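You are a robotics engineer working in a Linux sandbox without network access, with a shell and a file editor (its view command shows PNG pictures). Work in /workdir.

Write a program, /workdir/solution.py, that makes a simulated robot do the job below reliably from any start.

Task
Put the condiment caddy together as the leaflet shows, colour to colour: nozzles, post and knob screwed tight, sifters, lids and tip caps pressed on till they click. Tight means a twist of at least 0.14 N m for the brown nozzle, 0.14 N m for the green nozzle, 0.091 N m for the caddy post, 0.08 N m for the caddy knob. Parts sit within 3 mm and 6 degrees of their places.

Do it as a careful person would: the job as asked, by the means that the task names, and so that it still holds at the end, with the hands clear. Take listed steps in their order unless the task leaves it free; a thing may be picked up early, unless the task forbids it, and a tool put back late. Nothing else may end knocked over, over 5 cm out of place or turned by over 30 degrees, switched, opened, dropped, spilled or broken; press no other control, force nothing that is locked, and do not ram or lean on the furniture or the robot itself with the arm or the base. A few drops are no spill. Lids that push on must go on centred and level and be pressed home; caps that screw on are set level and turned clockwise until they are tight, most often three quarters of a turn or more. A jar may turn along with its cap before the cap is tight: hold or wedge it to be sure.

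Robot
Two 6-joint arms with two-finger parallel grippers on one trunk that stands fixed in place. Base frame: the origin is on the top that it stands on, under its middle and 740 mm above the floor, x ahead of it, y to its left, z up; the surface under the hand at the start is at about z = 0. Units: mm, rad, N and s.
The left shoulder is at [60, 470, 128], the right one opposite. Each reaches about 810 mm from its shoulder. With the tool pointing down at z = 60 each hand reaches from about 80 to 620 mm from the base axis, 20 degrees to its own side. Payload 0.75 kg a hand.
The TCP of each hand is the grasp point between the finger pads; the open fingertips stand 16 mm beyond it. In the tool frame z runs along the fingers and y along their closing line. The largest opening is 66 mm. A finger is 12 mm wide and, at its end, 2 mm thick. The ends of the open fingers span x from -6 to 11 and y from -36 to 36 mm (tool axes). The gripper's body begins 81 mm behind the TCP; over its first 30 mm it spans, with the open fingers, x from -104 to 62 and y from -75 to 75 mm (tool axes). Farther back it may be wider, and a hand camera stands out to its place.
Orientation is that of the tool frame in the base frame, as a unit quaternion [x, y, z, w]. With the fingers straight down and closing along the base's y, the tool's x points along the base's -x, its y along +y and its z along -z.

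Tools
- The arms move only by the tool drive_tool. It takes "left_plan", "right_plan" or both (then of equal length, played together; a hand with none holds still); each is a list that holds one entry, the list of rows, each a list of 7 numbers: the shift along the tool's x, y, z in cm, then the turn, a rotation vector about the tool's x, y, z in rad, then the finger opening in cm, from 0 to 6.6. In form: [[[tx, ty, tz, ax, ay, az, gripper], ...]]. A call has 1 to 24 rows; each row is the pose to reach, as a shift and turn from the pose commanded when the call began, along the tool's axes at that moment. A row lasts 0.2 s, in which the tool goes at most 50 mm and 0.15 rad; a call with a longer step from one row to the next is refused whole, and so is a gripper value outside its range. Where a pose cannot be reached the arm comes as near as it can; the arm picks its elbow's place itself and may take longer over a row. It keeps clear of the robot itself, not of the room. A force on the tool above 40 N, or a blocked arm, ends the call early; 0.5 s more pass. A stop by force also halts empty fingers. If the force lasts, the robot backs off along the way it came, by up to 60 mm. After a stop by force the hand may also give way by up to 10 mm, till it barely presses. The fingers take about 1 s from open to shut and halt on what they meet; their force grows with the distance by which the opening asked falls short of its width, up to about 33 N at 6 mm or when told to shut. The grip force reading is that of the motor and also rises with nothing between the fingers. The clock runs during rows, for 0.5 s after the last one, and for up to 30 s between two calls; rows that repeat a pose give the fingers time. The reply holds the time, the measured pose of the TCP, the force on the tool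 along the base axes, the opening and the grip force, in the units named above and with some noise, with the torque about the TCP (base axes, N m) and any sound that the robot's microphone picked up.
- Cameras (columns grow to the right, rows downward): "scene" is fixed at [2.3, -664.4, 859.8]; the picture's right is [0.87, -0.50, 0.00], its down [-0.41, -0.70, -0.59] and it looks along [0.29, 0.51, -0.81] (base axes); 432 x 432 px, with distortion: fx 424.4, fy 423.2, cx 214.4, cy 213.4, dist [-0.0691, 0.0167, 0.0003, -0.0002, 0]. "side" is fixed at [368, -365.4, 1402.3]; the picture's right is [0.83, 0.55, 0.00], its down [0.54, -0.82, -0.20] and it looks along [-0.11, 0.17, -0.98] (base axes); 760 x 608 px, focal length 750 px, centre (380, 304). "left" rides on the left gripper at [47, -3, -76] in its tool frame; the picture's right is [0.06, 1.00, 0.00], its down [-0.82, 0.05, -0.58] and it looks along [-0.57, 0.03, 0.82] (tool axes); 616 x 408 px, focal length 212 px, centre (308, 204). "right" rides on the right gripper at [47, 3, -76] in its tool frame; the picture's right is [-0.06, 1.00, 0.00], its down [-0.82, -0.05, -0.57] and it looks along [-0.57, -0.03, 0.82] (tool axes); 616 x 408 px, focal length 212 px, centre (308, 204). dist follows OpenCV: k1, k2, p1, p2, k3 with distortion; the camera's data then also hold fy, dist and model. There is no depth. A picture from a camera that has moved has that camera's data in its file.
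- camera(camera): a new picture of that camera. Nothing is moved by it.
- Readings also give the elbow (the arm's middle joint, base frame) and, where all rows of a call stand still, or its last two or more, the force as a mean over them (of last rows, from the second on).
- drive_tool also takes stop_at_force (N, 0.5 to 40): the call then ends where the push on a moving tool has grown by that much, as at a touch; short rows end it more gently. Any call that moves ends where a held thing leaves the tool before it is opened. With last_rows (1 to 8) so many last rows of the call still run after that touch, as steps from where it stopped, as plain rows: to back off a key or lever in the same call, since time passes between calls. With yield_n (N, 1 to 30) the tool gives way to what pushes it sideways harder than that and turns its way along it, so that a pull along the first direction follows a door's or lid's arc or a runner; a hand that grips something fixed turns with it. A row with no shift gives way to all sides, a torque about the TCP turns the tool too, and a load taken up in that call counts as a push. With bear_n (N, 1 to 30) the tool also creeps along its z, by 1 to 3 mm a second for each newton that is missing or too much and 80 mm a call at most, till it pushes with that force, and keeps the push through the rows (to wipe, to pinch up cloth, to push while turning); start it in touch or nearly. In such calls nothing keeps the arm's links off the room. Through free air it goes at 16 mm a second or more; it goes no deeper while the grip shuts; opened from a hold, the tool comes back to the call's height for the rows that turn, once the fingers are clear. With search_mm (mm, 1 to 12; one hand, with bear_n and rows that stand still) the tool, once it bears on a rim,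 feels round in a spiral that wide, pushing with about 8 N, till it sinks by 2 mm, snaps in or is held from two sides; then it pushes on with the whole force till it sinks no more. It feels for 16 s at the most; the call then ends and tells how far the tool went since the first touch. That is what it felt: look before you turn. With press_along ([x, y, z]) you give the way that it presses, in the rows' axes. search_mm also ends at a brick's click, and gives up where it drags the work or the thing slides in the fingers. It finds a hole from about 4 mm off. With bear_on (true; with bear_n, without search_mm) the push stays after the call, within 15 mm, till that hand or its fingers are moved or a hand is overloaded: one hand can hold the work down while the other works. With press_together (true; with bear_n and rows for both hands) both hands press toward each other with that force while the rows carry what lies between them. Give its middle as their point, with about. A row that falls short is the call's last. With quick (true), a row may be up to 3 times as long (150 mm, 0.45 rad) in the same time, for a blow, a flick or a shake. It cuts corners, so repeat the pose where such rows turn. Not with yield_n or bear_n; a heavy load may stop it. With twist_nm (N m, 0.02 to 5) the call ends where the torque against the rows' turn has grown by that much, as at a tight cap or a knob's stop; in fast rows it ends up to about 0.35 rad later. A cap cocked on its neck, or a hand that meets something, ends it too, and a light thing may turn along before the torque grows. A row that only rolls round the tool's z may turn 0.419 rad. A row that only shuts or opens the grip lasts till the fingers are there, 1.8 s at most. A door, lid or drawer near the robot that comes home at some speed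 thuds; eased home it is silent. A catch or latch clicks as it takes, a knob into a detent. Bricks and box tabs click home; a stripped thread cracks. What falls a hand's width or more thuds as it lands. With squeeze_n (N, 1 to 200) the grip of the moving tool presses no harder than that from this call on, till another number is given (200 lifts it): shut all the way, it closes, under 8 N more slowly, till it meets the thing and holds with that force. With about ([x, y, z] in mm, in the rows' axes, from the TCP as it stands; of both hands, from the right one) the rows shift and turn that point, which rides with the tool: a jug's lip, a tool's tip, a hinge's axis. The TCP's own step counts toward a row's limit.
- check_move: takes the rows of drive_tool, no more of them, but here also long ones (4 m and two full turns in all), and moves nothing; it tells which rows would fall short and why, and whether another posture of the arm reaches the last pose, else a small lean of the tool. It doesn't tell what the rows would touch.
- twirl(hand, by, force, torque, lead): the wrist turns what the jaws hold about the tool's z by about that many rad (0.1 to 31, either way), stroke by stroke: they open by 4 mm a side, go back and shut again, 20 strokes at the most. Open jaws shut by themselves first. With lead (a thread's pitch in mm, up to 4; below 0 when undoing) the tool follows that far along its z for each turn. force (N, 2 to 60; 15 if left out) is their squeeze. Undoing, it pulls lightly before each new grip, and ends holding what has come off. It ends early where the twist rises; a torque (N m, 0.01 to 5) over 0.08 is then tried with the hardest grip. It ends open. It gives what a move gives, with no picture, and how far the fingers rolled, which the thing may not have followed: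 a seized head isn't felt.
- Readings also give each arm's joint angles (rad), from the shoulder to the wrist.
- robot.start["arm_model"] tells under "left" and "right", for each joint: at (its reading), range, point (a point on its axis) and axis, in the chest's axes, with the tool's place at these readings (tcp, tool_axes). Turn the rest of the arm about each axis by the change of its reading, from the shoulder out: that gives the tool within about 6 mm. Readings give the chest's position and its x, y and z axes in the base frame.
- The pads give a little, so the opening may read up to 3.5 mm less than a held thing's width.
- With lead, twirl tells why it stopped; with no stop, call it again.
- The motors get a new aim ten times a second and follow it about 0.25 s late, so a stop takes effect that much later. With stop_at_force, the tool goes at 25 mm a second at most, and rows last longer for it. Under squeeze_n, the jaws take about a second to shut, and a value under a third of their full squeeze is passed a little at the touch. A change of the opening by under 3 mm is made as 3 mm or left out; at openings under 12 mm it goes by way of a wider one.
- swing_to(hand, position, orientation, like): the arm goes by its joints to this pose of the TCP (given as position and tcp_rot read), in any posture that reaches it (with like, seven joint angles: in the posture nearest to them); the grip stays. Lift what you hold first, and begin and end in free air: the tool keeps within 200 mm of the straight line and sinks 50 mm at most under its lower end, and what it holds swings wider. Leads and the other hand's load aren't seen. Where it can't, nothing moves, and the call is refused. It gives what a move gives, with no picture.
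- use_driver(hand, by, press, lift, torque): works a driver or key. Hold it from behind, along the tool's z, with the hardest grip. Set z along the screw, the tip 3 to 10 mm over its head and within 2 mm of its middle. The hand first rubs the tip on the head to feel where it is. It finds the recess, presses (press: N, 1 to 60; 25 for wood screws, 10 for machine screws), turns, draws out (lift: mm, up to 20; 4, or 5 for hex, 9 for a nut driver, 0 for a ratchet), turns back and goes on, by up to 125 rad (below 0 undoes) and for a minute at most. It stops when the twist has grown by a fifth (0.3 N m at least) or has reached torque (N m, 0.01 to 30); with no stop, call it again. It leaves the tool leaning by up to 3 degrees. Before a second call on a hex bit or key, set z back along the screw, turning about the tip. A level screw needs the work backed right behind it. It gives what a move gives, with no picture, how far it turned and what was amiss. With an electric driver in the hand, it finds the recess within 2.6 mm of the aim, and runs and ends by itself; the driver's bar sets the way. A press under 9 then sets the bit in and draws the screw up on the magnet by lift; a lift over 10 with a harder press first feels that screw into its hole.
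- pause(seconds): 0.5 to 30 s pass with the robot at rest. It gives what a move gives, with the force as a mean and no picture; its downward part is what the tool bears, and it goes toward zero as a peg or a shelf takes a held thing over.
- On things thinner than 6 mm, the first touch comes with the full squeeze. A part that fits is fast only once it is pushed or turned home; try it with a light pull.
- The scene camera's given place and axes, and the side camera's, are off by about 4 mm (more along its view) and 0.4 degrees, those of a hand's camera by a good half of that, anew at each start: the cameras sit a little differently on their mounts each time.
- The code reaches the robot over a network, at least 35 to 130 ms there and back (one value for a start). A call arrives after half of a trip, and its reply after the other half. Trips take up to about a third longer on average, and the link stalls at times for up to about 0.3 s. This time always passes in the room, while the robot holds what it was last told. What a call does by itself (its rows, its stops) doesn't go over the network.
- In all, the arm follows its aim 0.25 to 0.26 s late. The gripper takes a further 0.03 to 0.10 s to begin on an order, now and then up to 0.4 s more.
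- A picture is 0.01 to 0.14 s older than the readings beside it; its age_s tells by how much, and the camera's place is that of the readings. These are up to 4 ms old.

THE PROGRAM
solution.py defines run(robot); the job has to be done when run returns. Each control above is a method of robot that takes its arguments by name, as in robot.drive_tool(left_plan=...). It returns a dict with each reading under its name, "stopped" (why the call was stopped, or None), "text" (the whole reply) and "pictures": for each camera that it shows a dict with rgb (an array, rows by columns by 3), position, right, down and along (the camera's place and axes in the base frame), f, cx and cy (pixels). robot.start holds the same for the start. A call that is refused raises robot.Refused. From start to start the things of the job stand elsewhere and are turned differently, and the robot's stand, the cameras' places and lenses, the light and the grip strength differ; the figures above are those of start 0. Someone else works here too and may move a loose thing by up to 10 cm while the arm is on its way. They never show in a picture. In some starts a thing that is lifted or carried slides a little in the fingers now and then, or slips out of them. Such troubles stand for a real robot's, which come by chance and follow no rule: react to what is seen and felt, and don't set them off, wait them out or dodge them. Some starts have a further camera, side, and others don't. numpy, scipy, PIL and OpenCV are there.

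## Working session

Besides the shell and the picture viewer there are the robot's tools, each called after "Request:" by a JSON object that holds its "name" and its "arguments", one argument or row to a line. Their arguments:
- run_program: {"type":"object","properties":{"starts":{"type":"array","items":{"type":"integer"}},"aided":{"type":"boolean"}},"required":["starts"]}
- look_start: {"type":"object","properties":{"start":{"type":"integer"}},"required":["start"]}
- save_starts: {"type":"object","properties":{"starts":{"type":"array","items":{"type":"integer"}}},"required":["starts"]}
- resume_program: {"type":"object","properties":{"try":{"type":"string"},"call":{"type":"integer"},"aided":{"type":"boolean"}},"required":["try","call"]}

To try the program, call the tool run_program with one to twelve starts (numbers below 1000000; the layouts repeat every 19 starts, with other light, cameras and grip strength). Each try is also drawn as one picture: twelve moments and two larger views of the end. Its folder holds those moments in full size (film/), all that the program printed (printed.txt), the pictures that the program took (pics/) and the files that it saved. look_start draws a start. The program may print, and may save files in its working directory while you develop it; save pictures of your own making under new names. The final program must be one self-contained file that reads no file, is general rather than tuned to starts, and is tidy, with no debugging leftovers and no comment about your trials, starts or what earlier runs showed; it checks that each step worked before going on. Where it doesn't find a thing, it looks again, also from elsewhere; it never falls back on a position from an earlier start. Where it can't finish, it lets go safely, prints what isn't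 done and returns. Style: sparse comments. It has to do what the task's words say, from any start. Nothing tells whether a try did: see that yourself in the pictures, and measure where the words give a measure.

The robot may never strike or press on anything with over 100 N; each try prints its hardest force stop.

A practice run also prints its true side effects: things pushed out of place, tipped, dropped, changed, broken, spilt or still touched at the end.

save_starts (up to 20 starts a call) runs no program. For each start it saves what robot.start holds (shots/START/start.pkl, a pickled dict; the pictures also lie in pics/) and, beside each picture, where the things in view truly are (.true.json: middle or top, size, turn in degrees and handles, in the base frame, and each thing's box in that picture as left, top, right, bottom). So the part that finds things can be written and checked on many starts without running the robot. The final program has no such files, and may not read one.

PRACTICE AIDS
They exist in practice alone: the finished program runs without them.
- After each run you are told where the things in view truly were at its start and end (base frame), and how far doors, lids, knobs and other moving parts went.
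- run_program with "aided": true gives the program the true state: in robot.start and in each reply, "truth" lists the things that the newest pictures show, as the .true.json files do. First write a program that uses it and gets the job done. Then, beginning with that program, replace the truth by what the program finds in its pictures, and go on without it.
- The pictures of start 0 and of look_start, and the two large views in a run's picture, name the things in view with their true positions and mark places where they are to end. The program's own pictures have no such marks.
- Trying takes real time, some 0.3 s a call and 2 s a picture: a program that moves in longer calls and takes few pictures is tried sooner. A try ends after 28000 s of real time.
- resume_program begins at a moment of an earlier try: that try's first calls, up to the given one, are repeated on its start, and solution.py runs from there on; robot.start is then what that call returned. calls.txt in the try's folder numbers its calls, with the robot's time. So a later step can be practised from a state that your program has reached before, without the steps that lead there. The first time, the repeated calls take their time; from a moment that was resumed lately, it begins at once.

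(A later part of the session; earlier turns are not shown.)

```bash
cd /workdir && cat src/d_find.py
```

```text
# ---------------------------------------------------------------- finding

def ground(x0, x1, y0, y1, z, step):
    x, y = np.meshgrid(np.arange(x0, x1, step), np.arange(y0, y1, step), indexing='ij')
    return np.dstack([x, y, 0 * x + z])


def band(distance, lo, hi):
    inside = (distance >= lo) & (distance <= hi)
    return inside / inside.sum()


def correlate(image, kernel):
    return cv2.filter2D(image.astype(np.float32), -1, kernel.astype(np.float32), borderType=cv2.BORDER_CONSTANT)


def find_caddy(world, pic, caddy):
    """Finds the caddy by its coloured rings or what stands in them, even if the camera's pose is far off."""
    grid = ground(60, 600, -400, 400, 0, 2.0)
    r = norm(ground(-44, 45, -44, 45, 0, 2.0))
    rings = [i for i, name in enumerate(RINGS) if name not in ('brown', 'grey')]
    maps, layers = [], []
    for i in rings:
        tops = [t.p[2] + 0.85 * t.height for t in world.borne(caddy) if t.colour == RINGS[i] and t.radius > 20]
        z = max(tops, default=30)
        uv = pic.project(grid + z * UP)
        like = likeness(sample(pic.plain, uv), RINGS[i]) * pic.shows(uv)
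        kernels = [band(r, 12 * k, 19 * k) - band(r, 24 * k, 30 * k) if tops else
                   band(r, 21 * k, 26 * k) - band(r, 0, 11 * k) - band(r, 33 * k, 38 * k) for k in (0.87, 1, 1.13)]
        maps.append(np.max([correlate(like, kernel) for kernel in kernels], 0))
        layers.append((RING_CENTRES[i] + z * UP, uv))
    wide = [cv2.dilate(np.clip(m, 0, 0.6), np.ones((7, 7))) + m / 20 for m in maps]
    best = (0,)
    for yaw in np.arange(0, TURN, 0.08):
        for k in (0.87, 1, 1.13):
            cells = (k * RING_CENTRES[rings] @ rot(UP * yaw).T / 2)[:, :2].round().astype(int)
            total = sum(np.roll(m, -c, (0, 1)) for m, c in zip(wide, cells))
            if total.max() > best[0]:
                best = total.max(), yaw, np.array(np.unravel_index(total.argmax(), total.shape)), cells
    if best[0] < 1.6:
        return False
    _, yaw, middle, cells = best
    marks = []
    for (local, uv), m, (a, b) in zip(layers, maps, np.maximum(middle + cells - 5, 0)):
        window = m[a:a + 11, b:b + 11]
        if window.size and window.max() > 0.3:
            marks.append((local, uv[a:a + 11, b:b + 11].reshape(-1, 2)[window.argmax()]))
    if len(marks) < 3:
        return False
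    saved = world.save()
    if caddy in world.things:
        world.stir(caddy, spread(60, 0.01, 1e-5, 0.3))
    else:
        world.put(caddy, grid[tuple(middle)], rot(UP * yaw), spread(60, 0.05, 3e-4, 0.3))
    filled = len(world.borne(caddy)) > 1
    world.begin(pic)
    for noise in (12, 7, 5) if filled else (12, 5, 2):
        J, miss = [], []
        for local, seen in marks:
            X = caddy.p + caddy.R @ local
            J.append(np.transpose(pic.project(X + EYE) - pic.project(X)) @ carry(X - caddy.p)[:3] / noise)
            miss.append((seen - pic.project(X)) / noise)
        J = np.vstack(J)
        world.update(pic, world.gain(pic, caddy, caddy.p), J.T @ J, J.T @ np.concatenate(miss))
    if (world.track(pic, caddy) or 0) > (0.44 if filled else 0.55):
        return True
    world.restore(saved)
    return False


def find_tray(pics, sign):
    """The pose of a tray on one side: a white oblong on a top that isn't white."""
    grid = ground(-100, 760, -800, 800, 9, 4.0)
    total, seen = 0, 0
    for pic in pics:
        uv = pic.project(grid)
        rgb = sample(pic.plain, uv)
        shown = pic.shows(uv) & (norm(grid - pic.pose()[0]) < 640) & (rgb.max(2) > 0.25)
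        total = total + shown * (2 * likeness(rgb, 'white') - 1)
        seen = seen + shown
    white = total / np.maximum(seen, 1)
    best = 0.42, None
    for yaw in np.arange(-TURN / 4, TURN / 4, TURN / 72):
        d = tray_distance(ground(-208, 209, -208, 209, 0, 4.0) @ rot(UP * yaw))
        scores = correlate(white, (band(d, -14, 0) - band(d, 0, 14) + band(d, -999, 0)) / 3)
        scores[(sign * grid[..., 1] < 0) | (grid[..., 0] > 480)] = 0
        if scores.max() > best[0]:
            best = scores.max(), (grid.reshape(-1, 3)[scores.argmax()] * [1, 1, 0], rot(UP * yaw))
    return best[1]


def tray_distance(local):
    """Signed distance to a tray's outline, for points in its frame."""
    d = abs(local[..., :2]) - TRAY_HALF + TRAY_CORNER
    return norm(np.maximum(d, 0)) + np.minimum(d.max(-1), 0) - TRAY_CORNER


def floor_at(world, X):
    """The height of what a loose thing would lie on."""
    z = np.zeros(X.shape[:-1])
    for thing in world.things:
        if thing.kind == 'tray':
            z = np.where(tray_distance((X - thing.p) @ thing.R) < 0, TRAY_FLOOR, z)
        elif thing.kind == 'caddy':
            z = np.where(norm((X - thing.p)[..., :2]) < thing.radius, DECK, z)
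    return z


def unexplained(world, pic, colour):
    """A picture's likeness to a colour, and where it shows neither fingers nor a known part."""
    free = pic.free.copy()
    e = heading(np.arange(20) * TURN / 20)
    eye, axes = pic.pose()
    for thing in world.things:
        p, R = thing.pose()
        for shape, at, tint in thing.pieces:
            if (thing.kind != 'caddy' or tint == colour or tint == 'steel') and (p - eye) @ axes[:, 2] > 10:
                circles = [pic.project(p + (at + (r + 0.7) * e + z * UP) @ R.T).clip(-3000, 3000) for r, z in shape if r > 0]
                for pair in zip(circles, circles[1:]):
                    cv2.fillConvexPoly(free, cv2.convexHull(np.vstack(pair).round().astype(np.int32)), 0)
    return likeness(pic.plain, colour), free


def postures(thing, fallen):
    """The ways in which a thing may rest: its axes and its middle's height."""
    out = [(EYE, thing.height / 2)]
    if thing.kind == 'tip cap' or fallen and thing.height > 30:
        count = 12 if thing.height < 50 else 24
        out += [(rot(UP * a) @ rot([0, TURN / 4, 0]), thing.radius) for a in np.arange(count) * TURN / count]
    return out


def resting(thing, R, xy):
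    """How far a thing may be from where it was found; a long one that lies may be propped up on a rim."""
    if R[2, 2] > 0.7:
        return spread(xy, 0.3, 0.002)
    return spread(xy, 4, 0.07, 0.15) if thing.height > 50 else spread(xy, 0.3, 0.002, 0.15)


def outline_scores(pics, maps, thing, R, middles):
    """How well a thing's outline parts its colour from other colours, at many places."""
    total, count = np.zeros(len(middles)), np.zeros(len(middles))
    blocks = np.unique((middles[:, :2] // 48).astype(int), axis=0, return_inverse=True)[1].ravel()
    for block in range(blocks.max() + 1):
        mine = blocks == block
        feet = middles[mine] - R[:, 2] * thing.height / 2
        for pic, (like, free) in zip(pics, maps):
            if norm(pic.pose()[0] - feet.mean(0)) > 480 or not pic.shows(pic.project(middles[mine])).any():
                continue
            eye = (pic.pose()[0] - feet.mean(0)) @ R
            X, T, N, outline, _ = thing.edges(eye, thing.extent / 4 / norm(eye))
            across = unit(np.cross(T, X - eye))
            across *= np.sign((across * N).sum(1))[:, None]
            far = X + 3 * across
            keep = outline & ~cuts(PROFILES[thing.kind], far + 300 * unit(far - eye), eye)
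            inner, outer = (pic.project(feet[:, None] + (X + k * across)[keep] @ R.T) for k in (-2.5, 3))
            known, beside = (sample(free, uv, cv2.INTER_NEAREST) for uv in (inner, outer))
            weight = 1 / (keep.sum() + 1)
            contrast = np.minimum(norm(sample(pic.plain, inner) - sample(pic.plain, outer)) / 0.25, 1)
            inside = sample(like, inner)
            step = inside * contrast if thing.colour in ('steel', 'wood') else inside - sample(like, outer)
            total[mine] += weight * (known * np.where(beside, (step + inside * contrast) / 2, 0.4 * inside)).sum(1)
            count[mine] += weight * known.sum(1)
    return total / (count + 0.5)


def holes(pics, thing, p, R):
    """How spotted the top of a thing is."""
    X = p + (np.vstack([r * heading(np.arange(24) * TURN / 24) for r in (4, 7, 9, 11)]) + thing.height * UP) @ R.T
    marks = []
    for pic in pics:
        uv = pic.project(X)
        if pic.shows(uv).all():
            value = sample(pic.plain, uv).max(1)
            marks.append(1 - np.percentile(value, 6) / np.percentile(value, 60))
    return np.median(marks) if marks else 0.15


def reversed_cap(world, pic, cap):
    """Whether a tip cap is the other way round: its closed end is chamfered, its open one dark inside."""
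    ends = [(cap.p, cap.R), (cap.p + cap.height * cap.R[:, 2], cap.R * [1, -1, -1])]
    fits = [world.fit(pic, cap, *end, cap.leeway(1.5)) for end in ends]
    if not all(fits):
        return False
    facing = unit(pic.pose()[0] - cap.middle()) @ cap.R[:, 2]
    circle = heading(np.arange(16) * TURN / 16) @ cap.R.T
    hole, rim = (np.median(sample(pic.plain, pic.project(ends[int(facing > 0)][0] + r * circle)).sum(1)) for r in (3, 7.6))
    return fits[1][0] - fits[0][0] + 0.08 * facing * np.clip((0.62 - hole / (rim + 1e-3)) / 0.25, -1, 1) > 0.02


def candidates(world, pics, thing, grid, fallen=False):
    """Where a thing may be, as (score, p, R), the best first."""
    maps = [unexplained(world, pic, thing.colour) for pic in pics]
    peaks, kept = [], {}
    for R, lift in postures(thing, fallen):
        if lift not in kept:
            middles = grid + lift * UP
            if R[2, 2] < 0.7 and thing.height > 50:
                middles[grid[:, 2] == DECK, 2] += RING_TOP - DECK
            core = 0.6 * min(thing.radius, lift) * np.vstack([EYE, -EYE[:2]])
            total, count = 0, 0.3
            for pic, (like, free) in zip(pics, maps):
                uv = pic.project(middles[:, None] + core)
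                known = sample(free, uv, cv2.INTER_NEAREST) * (norm(middles - pic.pose()[0]) < 480)[:, None]
                total, count = total + (known * sample(like, uv)).mean(1), count + known.mean(1)
            kept[lift] = middles[total / count > (0.2 if thing.colour == 'steel' else 0.4)]
        middles = kept[lift]
        scores = outline_scores(pics, maps, thing, R, middles) if len(middles) else np.zeros(1)
        for _ in range(3):
            i = scores.argmax()
            if scores[i] > 0.15:
                peaks.append((scores[i], middles[i] - R[:, 2] * thing.height / 2, R))
                scores[norm(middles - middles[i]) < thing.radius] = 0
    peaks.sort(key=lambda peak: -peak[0])
    out = []
    for score, p, R in peaks[:3 if len(kept) == 1 else 7]:
        if score < 0.6 * peaks[0][0]:
            break
        fits = [fit for fit in (world.fit(pic, thing, p, R, resting(thing, R, 2)) for pic in pics) if fit]
        quality = sum(fit[0] * fit[1] for fit in fits) / (sum(fit[1] for fit in fits) + 10)
        score = 0.6 * quality + 0.4 * score
        if thing.kind in ('lid', 'sifter'):
            spotted = np.clip((holes(pics, thing, p, R) - 0.08) / 0.14, 0, 1)
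            score -= 0.25 * (spotted if thing.kind == 'lid' else 1 - spotted)
        out.append((score, p, R))
    return sorted(out, key=lambda c: -c[0])
```

```bash
cd /workdir && cat src/f_bench.py
```

```text
# ---------------------------------------------------------------- handling parts

SHAKERS = ('yellow', 'red', 'grey', 'blue')
CRUETS = ('green', 'brown')

# Where a part is gripped: the height on it, how far beyond the TCP that lies, and its width there.
# The height of its seat on its base; how far above the seat it meets the base, and then comes to rest.
Kind = namedtuple('Kind', 'colours base grip depth width seat entry rest')
KINDS = {
    'shaker': Kind(SHAKERS, 'caddy', 44, 2, 41, DECK, 16, 0),
    'sifter': Kind(SHAKERS, 'shaker', 8, 14.5, 34.5, 58, 10, 1),
    'lid': Kind(SHAKERS, 'sifter', 10, 11, 41.5, 3.3, 10.2, 1.3),
    'cruet': Kind(CRUETS, 'caddy', 68, 2, 41, DECK, 16, 0),
    'nozzle': Kind(CRUETS, 'cruet', 8, 10, 33, 98.5, 11.5, 6),
    'tip cap': Kind(CRUETS, 'nozzle', 14, 6, 17.5, 15, 20, 1.5),
    'post': Kind(['steel'], 'caddy', 120, 0, 14, DECK, 13, 4),
    'knob': Kind(['wood'], 'post', 20, 4, 34.5, 155, 13, 6.5),
}
# Turns of the thread, and the twist that makes it tight.
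THREADS = {'nozzle': (1.5, 0.14), 'post': (4, 0.091), 'knob': (6, 0.08)}
# The wall at the table's right end stands this far from the middle of the right tray.
WALL = 385
YAWS = np.arange(-12, 12) * TURN / 24
FINGERTIP = np.array([3.7, 0, 16.5])


class Part(Thing):
    def __init__(self, kind, colour, base):
        super().__init__(kind, colour)
        self.spec, self.base = KINDS[kind], base
        self.offset = self.spec.seat * UP
        if base.kind == 'caddy' and colour in RINGS:
            self.offset = self.offset + RING_CENTRES[RINGS.index(colour)]
        self.home = self.offset + getattr(base, 'home', 0)
        self.turned, self.done = 0.0, False

    def seat(self):
        return self.base.p + self.base.R @ self.offset

    def hover(self):
        """The place of the TCP, in the caddy's frame, from which the part goes onto its base."""
        spec = self.spec
        return self.home * [1, 1, 0] + (max(self.home[2] + spec.entry + 8, 75) + spec.grip + spec.depth) * UP


class Grip:
    """A way to take a part; the yaw counts from the part's heading if it lies on its side."""

    def __init__(self, arm, part, yaw, lean=0.0, spare=14.0):
        self.arm, self.part, self.yaw, self.lean = arm, part, yaw, lean
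        self.opening = part.spec.width + spare

    def pose(self, back=0.0):
        part, axis = self.part, self.part.R[:, 2]
        if part.lies():
            R = tool(self.yaw + np.arctan2(axis[1], axis[0]), self.lean)
            point = np.array([FINGERTIP[0], 0, max(part.spec.depth, 21 - part.radius)])
        else:
            R = tool(self.yaw, self.lean)
            point = np.array([0 if part.kind in THREADS else 2.5, 0, part.spec.depth])
        return part.p + part.spec.grip * axis - R @ (point + back * UP), R

    def clear(self):
        return clear_of(self.part, *self.pose())


def clear_of(part, p, R):
    """How far the tool must draw back from a pose for its fingertips to be past a part."""
    foot, axis = (part.p - p) @ R[:, 2], part.R[:, 2] @ R[:, 2]
    return FINGERTIP[2] + 1 - foot - min(0, part.height * axis) + part.radius * np.sqrt(max(1 - axis ** 2, 0))


def holds(arm, part):
    return abs(arm.width - part.spec.width) < 3.5


def level(part):
    """The tool's axes that hold a part upright, or on its side if it is too far from that."""
    axis = DOWN @ part.R[:, 2]
    return between(axis, UP if axis[2] > 0.4 else unit(axis * [1, 1, 0])) @ DOWN


class Bench:
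    """Finds the parts, takes them up and sets them down."""

    def __init__(self, robot):
        self.arms = [Arm(robot, 'left'), Arm(robot, 'right')]
        self.world = World(self.arms)
        self.caddy = Thing('caddy', 'wood')
        self.parts, self.busy, self.blocked = [], set(self.arms), []
        for kind, spec in KINDS.items():
            for colour in spec.colours:
                bases = [t for t in self.parts if t.kind == spec.base and t.colour in (colour, 'steel')]
                self.parts.append(Part(kind, colour, bases[0] if bases else self.caddy))

    def park(self, arm):
        if arm in self.busy:
            travel(self.world, arm, np.array([320, 440 * arm.sign, 250]), tool(0))
            self.busy.remove(arm)

    def use(self, arm):
        self.park(self.arms[arm is self.arms[0]])
        self.busy.add(arm)

    def look(self, arm, focus=None):
        """Takes a picture, and gives how well it shows each thing where it is thought to be."""
        self.picture = arm.snap()
        return self.world.observe(self.picture, focus)

    def view(self, arm, p, yaw, focus=None):
        self.use(arm)
        R = tool(yaw)
        p = arm.nearest(np.array(p, float), R)
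        if p is None:
            raise Trouble(f'the {arm.side} hand cannot look from there')
        travel(self.world, arm, p, R)
        return self.look(arm, focus)

    def fit_fingers(self, pic):
        fingers = Thing('fingers', None, np.zeros(3))
        fingers.hand = pic.arm
        self.world.track(pic, fingers)
        pic.mask()

    def scan(self, arm):
        """Looks over one side of the table, and gives the pictures."""
        world, tray = self.world, None
        for x, y, yaw in ((285, 165, 0), (330, 80, 0), (200, 100, 0), (300, 260, -0.5), (290, 20, 0.4)):
            self.use(arm)
            travel(world, arm, arm.nearest(np.array([x, arm.sign * y, 290]), tool(arm.sign * yaw)), tool(arm.sign * yaw))
            pics = [arm.snap()]
            self.fit_fingers(pics[0])
            if find_caddy(world, pics[0], self.caddy):
                break
        else:
            raise Trouble('the caddy was not found')
        for dx, dy, yaw in ((-75, 15, 0), (-20, 20, -0.9), (45, -45, 0), (20, 55, 0.9)):
            middle = tray.p if tray else self.caddy.p + [0, arm.sign * 275, 0]
            self.view(arm, middle + [dx, arm.sign * dy, 255], arm.sign * yaw)
            pics.append(self.picture)
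            pose = None if tray else find_tray(pics, arm.sign)
            if pose:
                tray = Thing('tray', 'white')
                world.put(tray, *pose, spread(10, 0.05, 3e-4, 0.05))
                for pic in pics:
                    world.observe(pic)
        if tray and arm.side == 'right':
            arm.wall = tray.p[1] - WALL
        return pics

    def survey(self):
        """Finds the caddy, the trays and the parts, and learns the arms' errors from them."""
        world = self.world
        scans = [self.scan(arm) for arm in self.arms]
        pics = scans[0] + scans[1]
        # Once more, now that the filter is linearised near the truth.
        for thing in world.things:
            world.forget(thing.slot, spread(20, 0.05, 3e-4, 0.03))
        for arm, scan in zip(self.arms, scans):
            world.forget(arm.slot, world.ARM)
            self.fit_fingers(scan[0])
        for pic in pics:
            world.observe(pic)
        grid = self.floor()
        # Clear finds come first, and of those the tall parts, since they hide others.
        order = ('cruet', 'shaker', 'nozzle', 'knob', 'sifter', 'lid', 'tip cap', 'post')
        for least, part in product((0.58, 0.42), sorted(self.parts, key=lambda t: order.index(t.kind))):
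            if part not in world.things:
                self.detect(part, pics, grid[grid[:, 2] == TRAY_FLOOR], False, least)
        for pic in pics:
            world.observe(pic)

    def floor(self):
        grid = ground(60, Room(self.world).back + 20, -700, 700, 0, 3.0).reshape(-1, 3)
        grid[:, 2] = floor_at(self.world, grid)
        return grid

    def detect(self, part, pics, grid, fallen, least):
        found = candidates(self.world, pics, part, grid, fallen)
        if not found or found[0][0] < least:
            return False
        _, p, R = found[0]
        self.world.put(part, p, R, resting(part, R, 2.5))
        if part.kind == 'post' and part.stands() and p[2] > 1 and not any(t.kind == 'socket' for t in self.world.things):
            self.world.put(Thing('socket', 'white'), p, R, spread(2.5, 0.1, 0.001))
        return True

    def search(self, part):
        """Looks for a part, first round the place where it was last, then everywhere."""
        places = [t.p for t in self.world.things if t.kind in ('tray', 'caddy')]
        places += [np.array([170.0, y, 0]) for y in (0, -250, 250)]
        if part.p is not None:
            places = [part.p] + sorted(places, key=lambda p: norm(p - part.p))
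        for place in places:
            arm, pics = max(self.arms, key=lambda a: a.spare(place)), []
            for yaw in (0, 1.2, -1.2):
                with suppress(Trouble):
                    self.view(arm, place * [1, 1, 0] + 25 * heading(yaw) + 240 * UP, yaw)
                    pics.append(self.picture)
            grid = self.floor()
            if pics and self.detect(part, pics, grid[norm(grid - place * [1, 1, 0]) < 220], True, 0.45):
                for pic in pics:
                    self.world.observe(pic)
                return
        raise Trouble(f'the {part.name} was not found')

    def fitters(self, part):
        """The arms that reach a part's seat."""
        spare = [arm.spare(self.caddy.p + self.caddy.R @ part.hover()) for arm in self.arms]
        return [arm for arm, mm in zip(self.arms, spare) if mm >= min(0, max(spare))]

    def plan_grip(self, part, arms, leans, least=0.5):
        """The grip with the most room round the fingers, or None."""
        on_base = norm((part.p - part.seat())[:2]) < 8
        room, axis = Room(self.world, [part, part.base] if on_base else [part]), part.R[:, 2]
        options = []
        for arm, lean, spare in product(arms, leans, (14, 8)):
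            for yaw in (0, TURN / 2) if part.lies() else YAWS:
                grip = Grip(arm, part, yaw, lean, spare)
                p, R = grip.pose()
                top = grip.pose(grip.clear())[0]
                if part.lies() and R[:, 2] @ axis > 0.3:
                    continue
                if all(arm.reaches(arm.solve(at, R)) for at in (p, top, p + 20 * UP)):
                    gap = room.clearance(hand_balls(grip.opening), line(p, top, R)).min()
                    cost = 0.7 * abs(np.arctan2(-R[1, 0], -R[0, 0])) + 14 * abs(lean) - min(arm.spare(p), 60) / 20
                    if gap > least:
                        options.append((min(gap, 9) + 3 * min(gap - 1.5, 0) + spare / 2 - cost, grip))
        return max(options, key=lambda o: o[0])[1] if options else None

    def good_grip(self, part):
        """A grip from which a part goes onto its seat, or else is turned a quarter toward upright."""
        if part.stands():
            return self.plan_grip(part, self.fitters(part), [0])
        return self.plan_grip(part, self.arms, [TURN / 8, -TURN / 8])

    def confirm(self, part, seen, before):
        """Tells whether the last look found a part about where a grip was planned."""
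        if part.support:
            return True
        if (seen[part] or 0) < 0.42:
            self.world.lose(part)
            return False
        if part.kind == 'tip cap' and reversed_cap(self.world, self.picture, part):
            self.world.put(part, part.p + part.height * part.R[:, 2], part.R * [1, -1, -1], part.leeway(1.5))
        return norm(part.middle() - before[0]) < 5 and part.R[:, 2] @ before[1] > 0.97

    def grasp(self, grip):
        """Closes the fingers on a part, unless one of two looks on the way calls for another plan."""
        arm, part, world = grip.arm, grip.part, self.world
        arm.opening = grip.opening
        p, R = grip.pose()
        before = part.middle(), part.R[:, 2]
        world.stir(part.root(), part.leeway(0.3 if part.support else 2.5))
        above = p + (Grip(arm, part, grip.yaw).clear() + 40) * UP
        if not self.confirm(part, self.view(arm, above, np.arctan2(-R[1, 0], -R[0, 0]), part), before):
            return False
        travel(world, arm, *grip.pose(grip.clear() + 2), within=2)
        world.stir(part.root(), part.leeway(0.3))
        if not self.confirm(part, self.look(arm, part), before):
            return False
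        arm.move([grip.pose(grip.clear()), grip.pose()], 10, 1)
        arm.grip(0)
        if part.kind == 'sifter' and arm.width > part.spec.width + 3.5:
            # The fingertips have met its flange.
            arm.grip(grip.opening)
            arm.move([grip.pose(2)], within=1)
            arm.grip(0)
        if not holds(arm, part):
            world.lose(part)
            raise Trouble(f'the fingers did not close on the {part.name}')
        return True

    def lift(self, arm, part):
        p, R = arm.pose()
        # The pads centre the part and turn it square to their closing line.
        axis, point = part.R[:, 2] @ R, (part.p + part.spec.grip * part.R[:, 2] - p) @ R * [1, 0, 1]
        square = between(axis, unit(axis * [1, 0, 1])) @ R.T @ part.R
        self.world.put(part, point - part.spec.grip * square[:, 2], square, self.slack(part, square, 0.6, 0.5, 0.008), arm)
        arm.held = part
        arm.move([(p + (42 if part.kind == 'post' else 22) * UP, R)], 10)
        self.inspect(arm, fresh=True)

    @staticmethod
    def slack(part, R, x, z, tilt):
        """How a held part may lie otherwise in the fingers, turning about where they touch it."""
        A = carry(-part.spec.grip * R[:, 2])
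        return A @ np.diag(np.square([x, 0.15, z, 0.003, tilt, 0.003])) @ A.T

    def inspect(self, arm, focus=None, fresh=False):
        """Looks round with a part in the hand, and takes note if that has slid down in the fingers."""
        part, world = arm.held, self.world
        if not holds(arm, part):
            raise Trouble(f'the {part.name} has slipped out')
        seen = self.look(arm, focus)
        p, R = world.pose_in(self.picture, part)
        axes = R @ part.R.T
        down = axes @ unit(-UP @ axes * [1, 0, 1])

        def fit(drop, cov):
            both = np.kron(np.eye(2), axes)
            quality, _, shift = (world.fit(self.picture, part, p + drop * down, R, both @ cov @ both.T) or (0, 0, p))[:3]
            return quality * (fresh or drop + shift[:3] @ down > -1) - drop / 600, drop

        wide = self.slack(part, part.R, 3, 4, 0.1)
        stay, _ = fit(0, self.slack(part, part.R, 0.4, 0.4, 0.006))
        slide, drop = max(fit(drop, wide) for drop in np.arange(0, part.height * abs(R[2, 2]) / 4 + 1, 5))
        slid = slide > max(stay + 0.1, 0.5)
        if slid:
            part.p = part.p + drop * down @ axes
            world.stir(part, wide)
        if slid or fresh:
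            world.track(self.picture, part)
        return seen

    def lower(self, arm, goal, heights):
        """Lowers the tool step by step till it is held up; gives the height that it got to."""
        free = min(arm.force[2], 0) + 2
        for h in heights:
            aims = arm.leads(arm.route([goal(h)], 4))[0]
            if not arm.send(aims + aims[-1:]):
                raise Trouble(f'the {arm.side} arm was stopped: {arm.reply["stopped"]}')
            lag = arm.pose()[0][2] - goal(h)[0][2]
            if lag > 0.8 and lag + (arm.force[2] - free) / 4 > 2.5:
                break
        return h + lag

    def release(self, arm):
        arm.relax()
        arm.grip(arm.width + 10)
        arm.held = None

    def withdraw(self, arm, part):
        """Draws the open fingers off a part, and looks at it."""
        p, R = arm.pose()
        # A part may cling to a pad; a short dip strips it off.
        self.lower(arm, lambda h: (p + h * UP, R), [-3])
        past = p - (clear_of(part, p, R) + 2) * R[:, 2]
        above = arm.nearest(past + 30 * UP, R)
        arm.move([(past, R)] + ([] if above is None else [(above, R)]), 14)
        return self.look(arm, part)

    def spots(self, part):
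        """Free, flat places that both hands reach, the best first."""
        grid = ground(120, 480, -225, 226, 0, 15.0).reshape(-1, 3)
        grid[:, 2] = floor_at(self.world, grid)
        room = Room(self.world)
        free = room.gaps(grid + 3 * UP) - part.radius
        reach = np.minimum(*(arm.spare(grid + (part.height + 25) * UP) for arm in self.arms))
        score = np.minimum(free, 35) + np.minimum(reach, 40) / 2 + np.minimum(room.gaps(grid + 70 * UP), 130) / 4
        score[(free < 12) | (reach < 4) | (grid[:, 2] > TRAY_FLOOR)] = 0
        out = []
        while score.max() > 0 and len(out) < 6:
            out.append(grid[score.argmax()])
            score[norm(grid - out[-1]) < 35] = 0
        return out

    def set_down(self, arm):
        """Sets the held part down where either hand can take it anew."""
        part, room = arm.held, Room(self.world)

        def pose(spot, yaw, h):
            R = rot(UP * yaw) @ level(part)
            axis = R @ part.R[:, 2]
            foot = spot if axis[2] > 0.5 else spot + part.radius * UP - part.spec.grip * axis
            return foot + h * UP - R @ part.p, R

        options = []
        for (rank, spot), yaw in product(enumerate(self.spots(part)), YAWS):
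            p, R = pose(spot, yaw, 0)
            back = p - (part.height - part.spec.grip + 25) * R[:, 2]
            if all(arm.reaches(arm.solve(at, R)) for at in (p, p + 25 * UP, back)):
                gap = room.clearance(hand_balls(part.spec.width + 10), line(p, back, R, 20)).min()
                axis = R @ part.R[:, 2]
                if axis[2] < 0.5:
                    gap = min(gap, room.clearance(thing_balls(part, part.p, part.R), [(p + 6 * UP, R)])[0])
                # A lying part is best taken from its top end, so that is turned toward the shoulder.
                cost = abs(yaw) if axis[2] > 0.5 else 12 * axis @ unit((spot - arm.shoulder) * [1, 1, 0])
                if gap > 3 and all(norm(spot - other) > 30 for other in self.blocked):
                    options.append((min(gap, 12) - cost - rank, spot, yaw))
        if not options:
            raise Trouble(f'there is no room to set the {part.name} down')

        def handy(option):
            there, (p, R) = copy(part), pose(*option[1:], 0)
            there.p, there.R, there.hand = p + R @ part.p, R @ part.R, None
            return self.good_grip(there)

        options.sort(key=lambda o: -o[0])
        _, spot, yaw = next(filter(handy, options), options[0])
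        goal = partial(pose, spot, yaw)
        travel(self.world, arm, *goal(25))
        self.inspect(arm)
        arm.move([goal(7)], 10, 1.5)
        if self.lower(arm, goal, np.arange(4, -11, -2)) > 9:
            self.blocked.append(spot)
            raise Trouble(f'the {part.name} met something above the table')
        p, R = part.pose()
        self.release(arm)
        axis = R[:, 2]
        R = between(axis, UP if axis[2] > 0.5 else unit(axis * [1, 1, 0])) @ R
        p[2] = floor_at(self.world, p) + (0 if axis[2] > 0.5 else part.radius)
        self.world.put(part, p, R, spread(2, 0.2, 0.002, 1e-4 if axis[2] > 0.5 else 0.05))
        self.withdraw(arm, part)
```

```bash
cd /workdir && cat src/g_job.py
```

```text
# ---------------------------------------------------------------- the job

# Where a part is tried when it does not drop onto its base at once; it is looked at anew for each round.
PECKS = [np.zeros((1, 3)), np.vstack([np.zeros(3), heading(np.array([0, 3, 1, 4, 2, 5]) * TURN / 6)]),
         2 * heading((np.arange(9) * 4 + 0.5) * TURN / 9)]
ROLL_ENDS = (-2.7, 2.75)
SKIRT = 14.4


class Job(Bench):
    def bring_near(self):
        """Draws the empty caddy by its stud, no farther than needed, till a hand reaches each seat."""
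        caddy, world = self.caddy, self.world
        hovers = np.array([part.hover() for part in self.parts])

        def spare(p, turn):
            X = p[..., None, :] + hovers @ (rot(UP * turn) @ caddy.R).T
            return np.maximum(*(arm.spare(X) for arm in self.arms)).min(-1)

        if spare(caddy.p, 0) > 0 or len(world.borne(caddy)) > 1:
            return
        shifts = ground(-140, 41, -100, 101, 0, 4.0).reshape(-1, 3)
        room = Room(world, [caddy])
        gaps = np.min([room.gaps(caddy.p + t * shifts + 5 * UP) for t in (0, 0.25, 0.5, 0.75, 1)], 0) - caddy.radius
        shifts = shifts[gaps > min(8, gaps.max() - 1)]
        options = []
        for turn in np.linspace(-0.42, 0.42, 7):
            costs = norm(shifts) + 25 * abs(turn) + 20 * np.maximum(6 - spare(caddy.p + shifts, turn), 0)
            options.append((costs.min(), turn, caddy.p + shifts[costs.argmin()]))
        _, turn, target = min(options, key=lambda o: o[0])
        arm = max(self.arms, key=lambda a: a.spare(caddy.p))
        R = tool(-turn / 2)
        stud = (DECK + 2.5) * UP - R @ FINGERTIP
        arm.opening = 22
        self.check_caddy(arm, self.view(arm, caddy.p + stud + 90 * UP, -turn / 2))
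        travel(world, arm, caddy.p + stud + 25 * UP, R, 2)
        self.look(arm)
        arm.move([(caddy.p + stud, R)], 8, 0.9)
        arm.grip(0)
        p, R = arm.pose()
        local = (caddy.p - p) @ R, R.T @ caddy.R
        R = rot(UP * turn) @ R
        try:
            arm.move([(target - R @ local[0], R)], 5)
        finally:
            p, R = arm.pose()
            self.release(arm)
            x = (R @ local[1])[:, 0]
            world.put(caddy, (p + R @ local[0]) * [1, 1, 0], rot(UP * np.arctan2(x[1], x[0])), spread(4, 0.05, 3e-4, 0.12))
            arm.move([(p + 25 * UP, R)], 12)
        self.check_caddy(arm, self.view(arm, p + 130 * UP, 0))

    def check_caddy(self, arm, seen):
        """Finds the caddy anew if a look from close above it has not shown it; tells whether it had moved."""
        caddy = self.caddy
        if max(seen[thing] or 0 for thing in self.world.borne(caddy) if thing.radius > 20) > 0.55:
            return False
        before = caddy.p
        for yaw in (0, 1.2, -1.2):
            seen = self.view(arm, before + 30 * heading(yaw) + 290 * UP, yaw)
            if (seen[caddy] or 0) > 0.45 or find_caddy(self.world, self.picture, caddy):
                return True
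        raise Trouble('the caddy was not found again')

    def fetch(self, part):
        """Gets a part upright into a hand that reaches its seat, by way of the table where need be."""
        for _ in range(10):
            if part not in self.world.things:
                self.search(part)
            grip = self.good_grip(part)
            direct = grip and part.stands()
            leans = [0, 0.2, -0.2, 0.4, -0.4] if part.stands() else [0, 0.3, -0.3]
            grip = grip or self.plan_grip(part, self.arms, leans) or self.plan_grip(part, self.arms, leans, -4)
            if not grip:
                self.world.lose(part)
                raise Trouble(f'no hand can get at the {part.name}')
            if self.grasp(grip):
                self.lift(grip.arm, part)
                if direct:
                    return grip.arm
                self.set_down(grip.arm)
        raise Trouble(f'the {part.name} could not be stood up within reach')

    def aim_at_seat(self, arm, part):
        """Takes the held part to above its base; gives the tool's pose for a shift and a height from the seat."""
        spec, room = part.spec, Room(self.world, [part.base])

        def pose(yaw, aside, h):
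            R = rot(UP * yaw) @ level(part)
            return part.seat() + aside + h * UP - R @ part.p, R

        options = []
        for yaw in YAWS:
            p, R = pose(yaw, 0, 0)
            q = arm.solve(p, R)
            if arm.reaches(q, 0.03):
                gap = room.clearance(hand_balls(spec.width + 10), line(p, p + 60 * UP, R)).min()
                options.append((min(gap, 9) - (3 * abs(q[5] - ROLL_ENDS[0]) if part.kind in THREADS else abs(yaw)), yaw))
        if not options:
            raise Trouble(f'the seat of the {part.name} is out of reach')
        pose = partial(pose, max(options)[1])
        p, R = pose(0, max(spec.entry + 30, 95 - part.home[2]))
        above = arm.nearest(p, R)
        travel(self.world, arm, p if above is None else above, R)
        return pose

    def insert(self, arm, part):
        """Sets the held part onto its base, as far as it goes without force."""
        spec, base, world = part.spec, part.base, self.world
        pose = self.aim_at_seat(arm, part)
        if self.check_caddy(arm, self.inspect(arm, base)):
            pose = self.aim_at_seat(arm, part)
            self.inspect(arm, base)
        heights = np.r_[np.arange(spec.entry, max(spec.entry - 6, spec.rest + 2), -2.5), spec.rest - np.arange(-2, 9, 2)]

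        def drops_in(aside):
            arm.move([pose(aside, spec.entry + 4)], 8, 0.9)
            arm.sounds.clear()
            if -6 < self.lower(arm, partial(pose, aside), heights) - spec.rest < min(7, (spec.entry - spec.rest) / 2):
                return True
            arm.move([pose(aside, spec.entry + 4)], 8)
            return False

        for asides in PECKS:
            arm.move([pose(0, spec.entry + 10), pose(0, spec.entry + 7)], 14, 2)
            self.inspect(arm, base)
            if any(map(drops_in, asides * (1.3 if 'post' in (base.kind, part.kind) else 1.8))):
                break
            world.stir(base.root(), base.root().leeway(1))
        else:
            raise Trouble(f'the {part.name} did not go onto its base')
        if not holds(arm, part):
            raise Trouble(f'the {part.name} has slipped out')
        arm.push(6)
        aside = (part.pose()[0] - part.seat()) @ base.R * [1, 1, 0]
        if part.kind in BOTTLES:
            world.mount(part, base, part.offset + aside, spread(1, 0.15, 0.002))
        else:
            world.mount(part, base, part.offset + spec.rest * UP, spread(0.2, 0.4, 0.003))
        self.jostle(part)
        arm.held, part.turned = None, 0.0

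    def jostle(self, part):
        """Allows for work on a part having shifted its bottle in the ring, and the caddy."""
        self.world.stir(self.caddy, spread(0.3, 0.01, 1e-5, 0.01 if part.kind in THREADS else 0.003))
        if part.root().kind in BOTTLES:
            self.world.stir(part.root(), spread(1, 0.01, 1e-4))

    def bear_on(self, arm, part, height, opening):
        """Sets the fingertips down on a flat top of a part."""
        R = between(arm.pose()[1][:, 2], -UP) @ arm.pose()[1]

        def goal(h):
            return part.p + (height + h) * UP - R @ FINGERTIP, R

        arm.grip(opening)
        arm.move([goal(part.height - height + 6), goal(5)], 10, 0.9)
        return self.lower(arm, goal, np.arange(2, -8, -2))

    def click(self, arm, part):
        """Presses a part home, first as it is held, then from above."""
        def pressed(forces):
            for force in forces:
                if not arm.clicked():
                    arm.push(force)
            return arm.clicked()

        if not pressed((11, 16, 21)):
            self.release(arm)
            self.withdraw(arm, part)
            self.bear_on(arm, part, part.height, 0 if part.kind == 'tip cap' else 18)
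            if not pressed((15, 24, 30, 34)):
                raise Trouble(f'the {part.name} did not click')

    def regrip(self, arm, part):
        """Opens, winds the wrist back and closes again, level and on the thread's axis."""
        spec = part.spec
        self.release(arm)
        arm.roll(ROLL_ENDS[0] - arm.q[5])
        arm.drags.append(-arm.twist)
        R = between(arm.pose()[1][:, 2], -UP) @ arm.pose()[1]
        height = spec.rest * max(1 - part.turned / (THREADS[part.kind][0] * TURN), 0)
        self.world.mount(part, part.base, part.offset + height * UP, spread(0.2, 1, 0.003))
        self.jostle(part)
        self.look(arm)
        arm.move([(part.seat() + (height + spec.grip + spec.depth) * UP, R)], within=0.8)
        arm.grip(0)
        if not holds(arm, part):
            raise Trouble(f'the fingers did not close on the {part.name}')

    def tighten(self, arm, least, step, count):
        """Turns on in small steps till the twist, less the wrist's own friction, stays over a value."""
        friction, twists = max(np.median(arm.drags), 0.04), []
        for _ in range(count):
            arm.roll(step, step / 2)
            twists.append(arm.twist - friction)
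            if len(twists) > 2 and np.mean(twists[-3:]) > least or len(twists) > 1 and min(twists[-2:]) > 1.2 * least:
                return True
        return False

    def screw(self, arm, part):
        """Screws down the post or the knob."""
        turns, tight = THREADS[part.kind]
        while part.turned < (turns + 2) * TURN:
            if arm.q[5] > ROLL_ENDS[1] - 0.5:
                self.regrip(arm, part)
            arm.push(6)
            start, left = arm.q[5], turns * TURN - part.turned
            if left > 1.1:
                free = arm.roll(min(ROLL_ENDS[1] - start, left - 0.9), 0.35, twist_nm=0.12)
            else:
                free = arm.roll(min(ROLL_ENDS[1] - start, 1.4), 0.06, twist_nm=0.08)
            part.turned += arm.q[5] - start
            if not free or arm.twist > 0.15:
                if arm.q[5] > ROLL_ENDS[1] - 0.5:
                    self.regrip(arm, part)
                arm.push(10)
                if self.tighten(arm, 1.35 * tight, 0.05, 11):
                    return
                part.turned += 0.55
        raise Trouble(f'the {part.name} did not come tight')

    def screw_nozzle(self, arm, part):
        """Runs a nozzle down, then tightens it while bearing on it so that the cruet's foot holds on the deck."""
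        turns, tight = THREADS[part.kind]
        end = turns * TURN + 0.9
        while part.turned < end - 0.1:
            if arm.q[5] > ROLL_ENDS[1] - 0.5:
                self.regrip(arm, part)
            arm.push(15)
            start = arm.q[5]
            arm.roll(min(ROLL_ENDS[1] - start, 2.8, end - part.turned), 0.3)
            part.turned += max(arm.q[5] - start, 0.1)
        self.world.mount(part, part.base, part.offset, spread(0.2, 0.5, 0.003))
        for _ in range(2):
            self.release(arm)
            self.jostle(part)
            self.withdraw(arm, part)
            arm.roll(ROLL_ENDS[0] + 0.5 - arm.q[5])
            self.look(arm, part)
            self.bear_on(arm, part, SKIRT, 24)
            arm.push(15)
            arm.grip(0)
            for _ in range(3):
                arm.push(25)
                arm.push(31)
                if self.tighten(arm, 1.3 * tight, 0.2, 7):
                    return
        raise Trouble(f'the {part.name} did not come tight')

    def install(self, part):
        if part not in self.world.things:
            self.search(part)
            if part.kind in BOTTLES and part.stands() and norm(part.p - part.seat()) < 5:
                self.world.mount(part, part.base, part.offset, spread(1.5, 0.15, 0.002))
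                part.done = True
                return
        if part.support:
            grip = self.plan_grip(part, self.fitters(part), [0], -4)
            if not grip:
                raise Trouble(f'no hand can get at the {part.name}')
            arm = grip.arm
            self.grasp(grip)
        else:
            self.bring_near()
            arm = self.fetch(part)
            self.insert(arm, part)
        if part.kind in THREADS:
            p, R = arm.pose()
            if R[2, 2] > -0.9995 or norm((p - part.seat())[:2]) > 2:
                self.regrip(arm, part)
            (self.screw_nozzle if part.kind == 'nozzle' else self.screw)(arm, part)
        elif part.kind not in BOTTLES:
            self.click(arm, part)
        if part.kind not in BOTTLES:
            self.world.mount(part, part.base, part.offset, spread(0.2, 0.4, 0.003))
            self.jostle(part)
            part.done = True
        self.release(arm)
        if self.in_place(arm, part, self.withdraw(arm, part)):
            part.done = True
        elif part.kind in BOTTLES:
            self.world.lose(part)
            raise Trouble(f'the {part.name} does not stand in its ring')
        elif part.root().kind in BOTTLES:
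            self.stand_up(part.root())

    def in_place(self, arm, part, seen):
        """Whether the last look, or one of two more from above, shows a part on its seat."""
        z = max([part.p[2] + part.height + 70] + [t.p[2] + t.height + 35 for t in self.world.borne(self.caddy)])
        for yaw in (0, 1.3):
            if (seen[part] or 0) < 0.38:
                seen = self.view(arm, [*part.p[:2], z], yaw, part)
        return (seen[part] or 0) >= 0.38 and norm((part.p - part.seat())[:2]) < 5

    def stand_up(self, bottle):
        """Stands a fallen bottle in its ring again, as one thing with the parts on it."""
        print(f'Setback: the {bottle.name} is not seen in its ring.')
        world, stack = self.world, self.world.borne(bottle)
        plain = bottle.pieces, bottle.height
        bottle.pieces = [(shape, at + t.home - bottle.home, colour) for t in stack for shape, at, colour in t.pieces]
        bottle.height = stack[-1].home[2] + stack[-1].height - DECK
        for part in stack:
            world.lose(part)
            part.done = False
        world.lost -= set(stack[1:])
        self.attempt(partial(self.install, bottle), 3, lambda: bottle.done)
        if bottle.done:
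            bottle.pieces, bottle.height = plain
            for part in stack[1:]:
                world.mount(part, part.base, part.offset, spread(0.2, 0.4, 0.003))
                part.done = True

    def review(self):
        """Looks over the caddy for bottles that have fallen since they were put in."""
        arm = max(self.arms, key=lambda a: a.spare(self.caddy.p))
        seen = self.view(arm, self.caddy.p + [30, 0, 290], 0)
        for bottle in self.parts:
            if bottle.kind in BOTTLES and bottle.done and not self.in_place(arm, self.world.borne(bottle)[-1], seen):
                self.stand_up(bottle)

    def put_away(self, arm):
        """Gets rid of the held part after a step that went wrong."""
        part = arm.held
        for _ in range(2):
            with suppress(Trouble):
                if arm.held and holds(arm, part):
                    p, R = arm.pose()
                    arm.move([(p + 25 * UP, R)], 10)
                    self.set_down(arm)
        if not arm.held:
            return
        p, R = arm.pose()
        if holds(arm, part):
            with suppress(Trouble):
                self.lower(arm, lambda h: (p + h * UP, R), np.arange(0, -p[2], -4))
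        arm.held = None
        self.world.lose(part)
        if norm((part.p - part.seat())[:2]) < 8:
            self.world.put(part, part.seat() + part.spec.rest * UP, part.base.R, spread(1.5, 1.5, 0.02))

    def recover(self):
        """Frees the hands after a step that went wrong."""
        for arm in self.busy.copy():
            arm.relax()
            if arm.held:
                self.put_away(arm)
            arm.grip(max(arm.opening, arm.width + 10))
            p, R = arm.pose()
            back = [at for at in (p - mm * R[:, 2] for mm in (60, 40, 20)) if arm.reaches(arm.solve(at, R), 0.03)]
            with suppress(Trouble):
                arm.move([(at, R) for at in back[:1] or [p]], 12)

    def attempt(self, step, tries, finished=lambda: False):
        for _ in range(tries):
            try:
                return step()
            except Trouble as trouble:
                print(f'Setback: {trouble}.')
                self.recover()
            if finished():
                return

    def assemble(self):
        self.survey()
        for part in self.parts:
            if part.kind == 'post':
                self.attempt(self.review, 2)
            if part.base is self.caddy or part.base.done:
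                self.attempt(partial(self.install, part), 5, lambda: part.done)
        self.attempt(self.review, 2)

    def finish(self):
        for arm in self.arms:
            self.attempt(partial(self.park, arm), 2)
        left = [part.name for part in self.parts if not part.done]
        print('Not done: ' + ', '.join(left) + '.' if left else 'The caddy is put together.')


def run(robot):
    job = Job(robot)
    try:
        job.assemble()
    except (Trouble, robot.Refused) as trouble:
        print(f'Stopped: {trouble}.')
        job.recover()
    job.finish()
```

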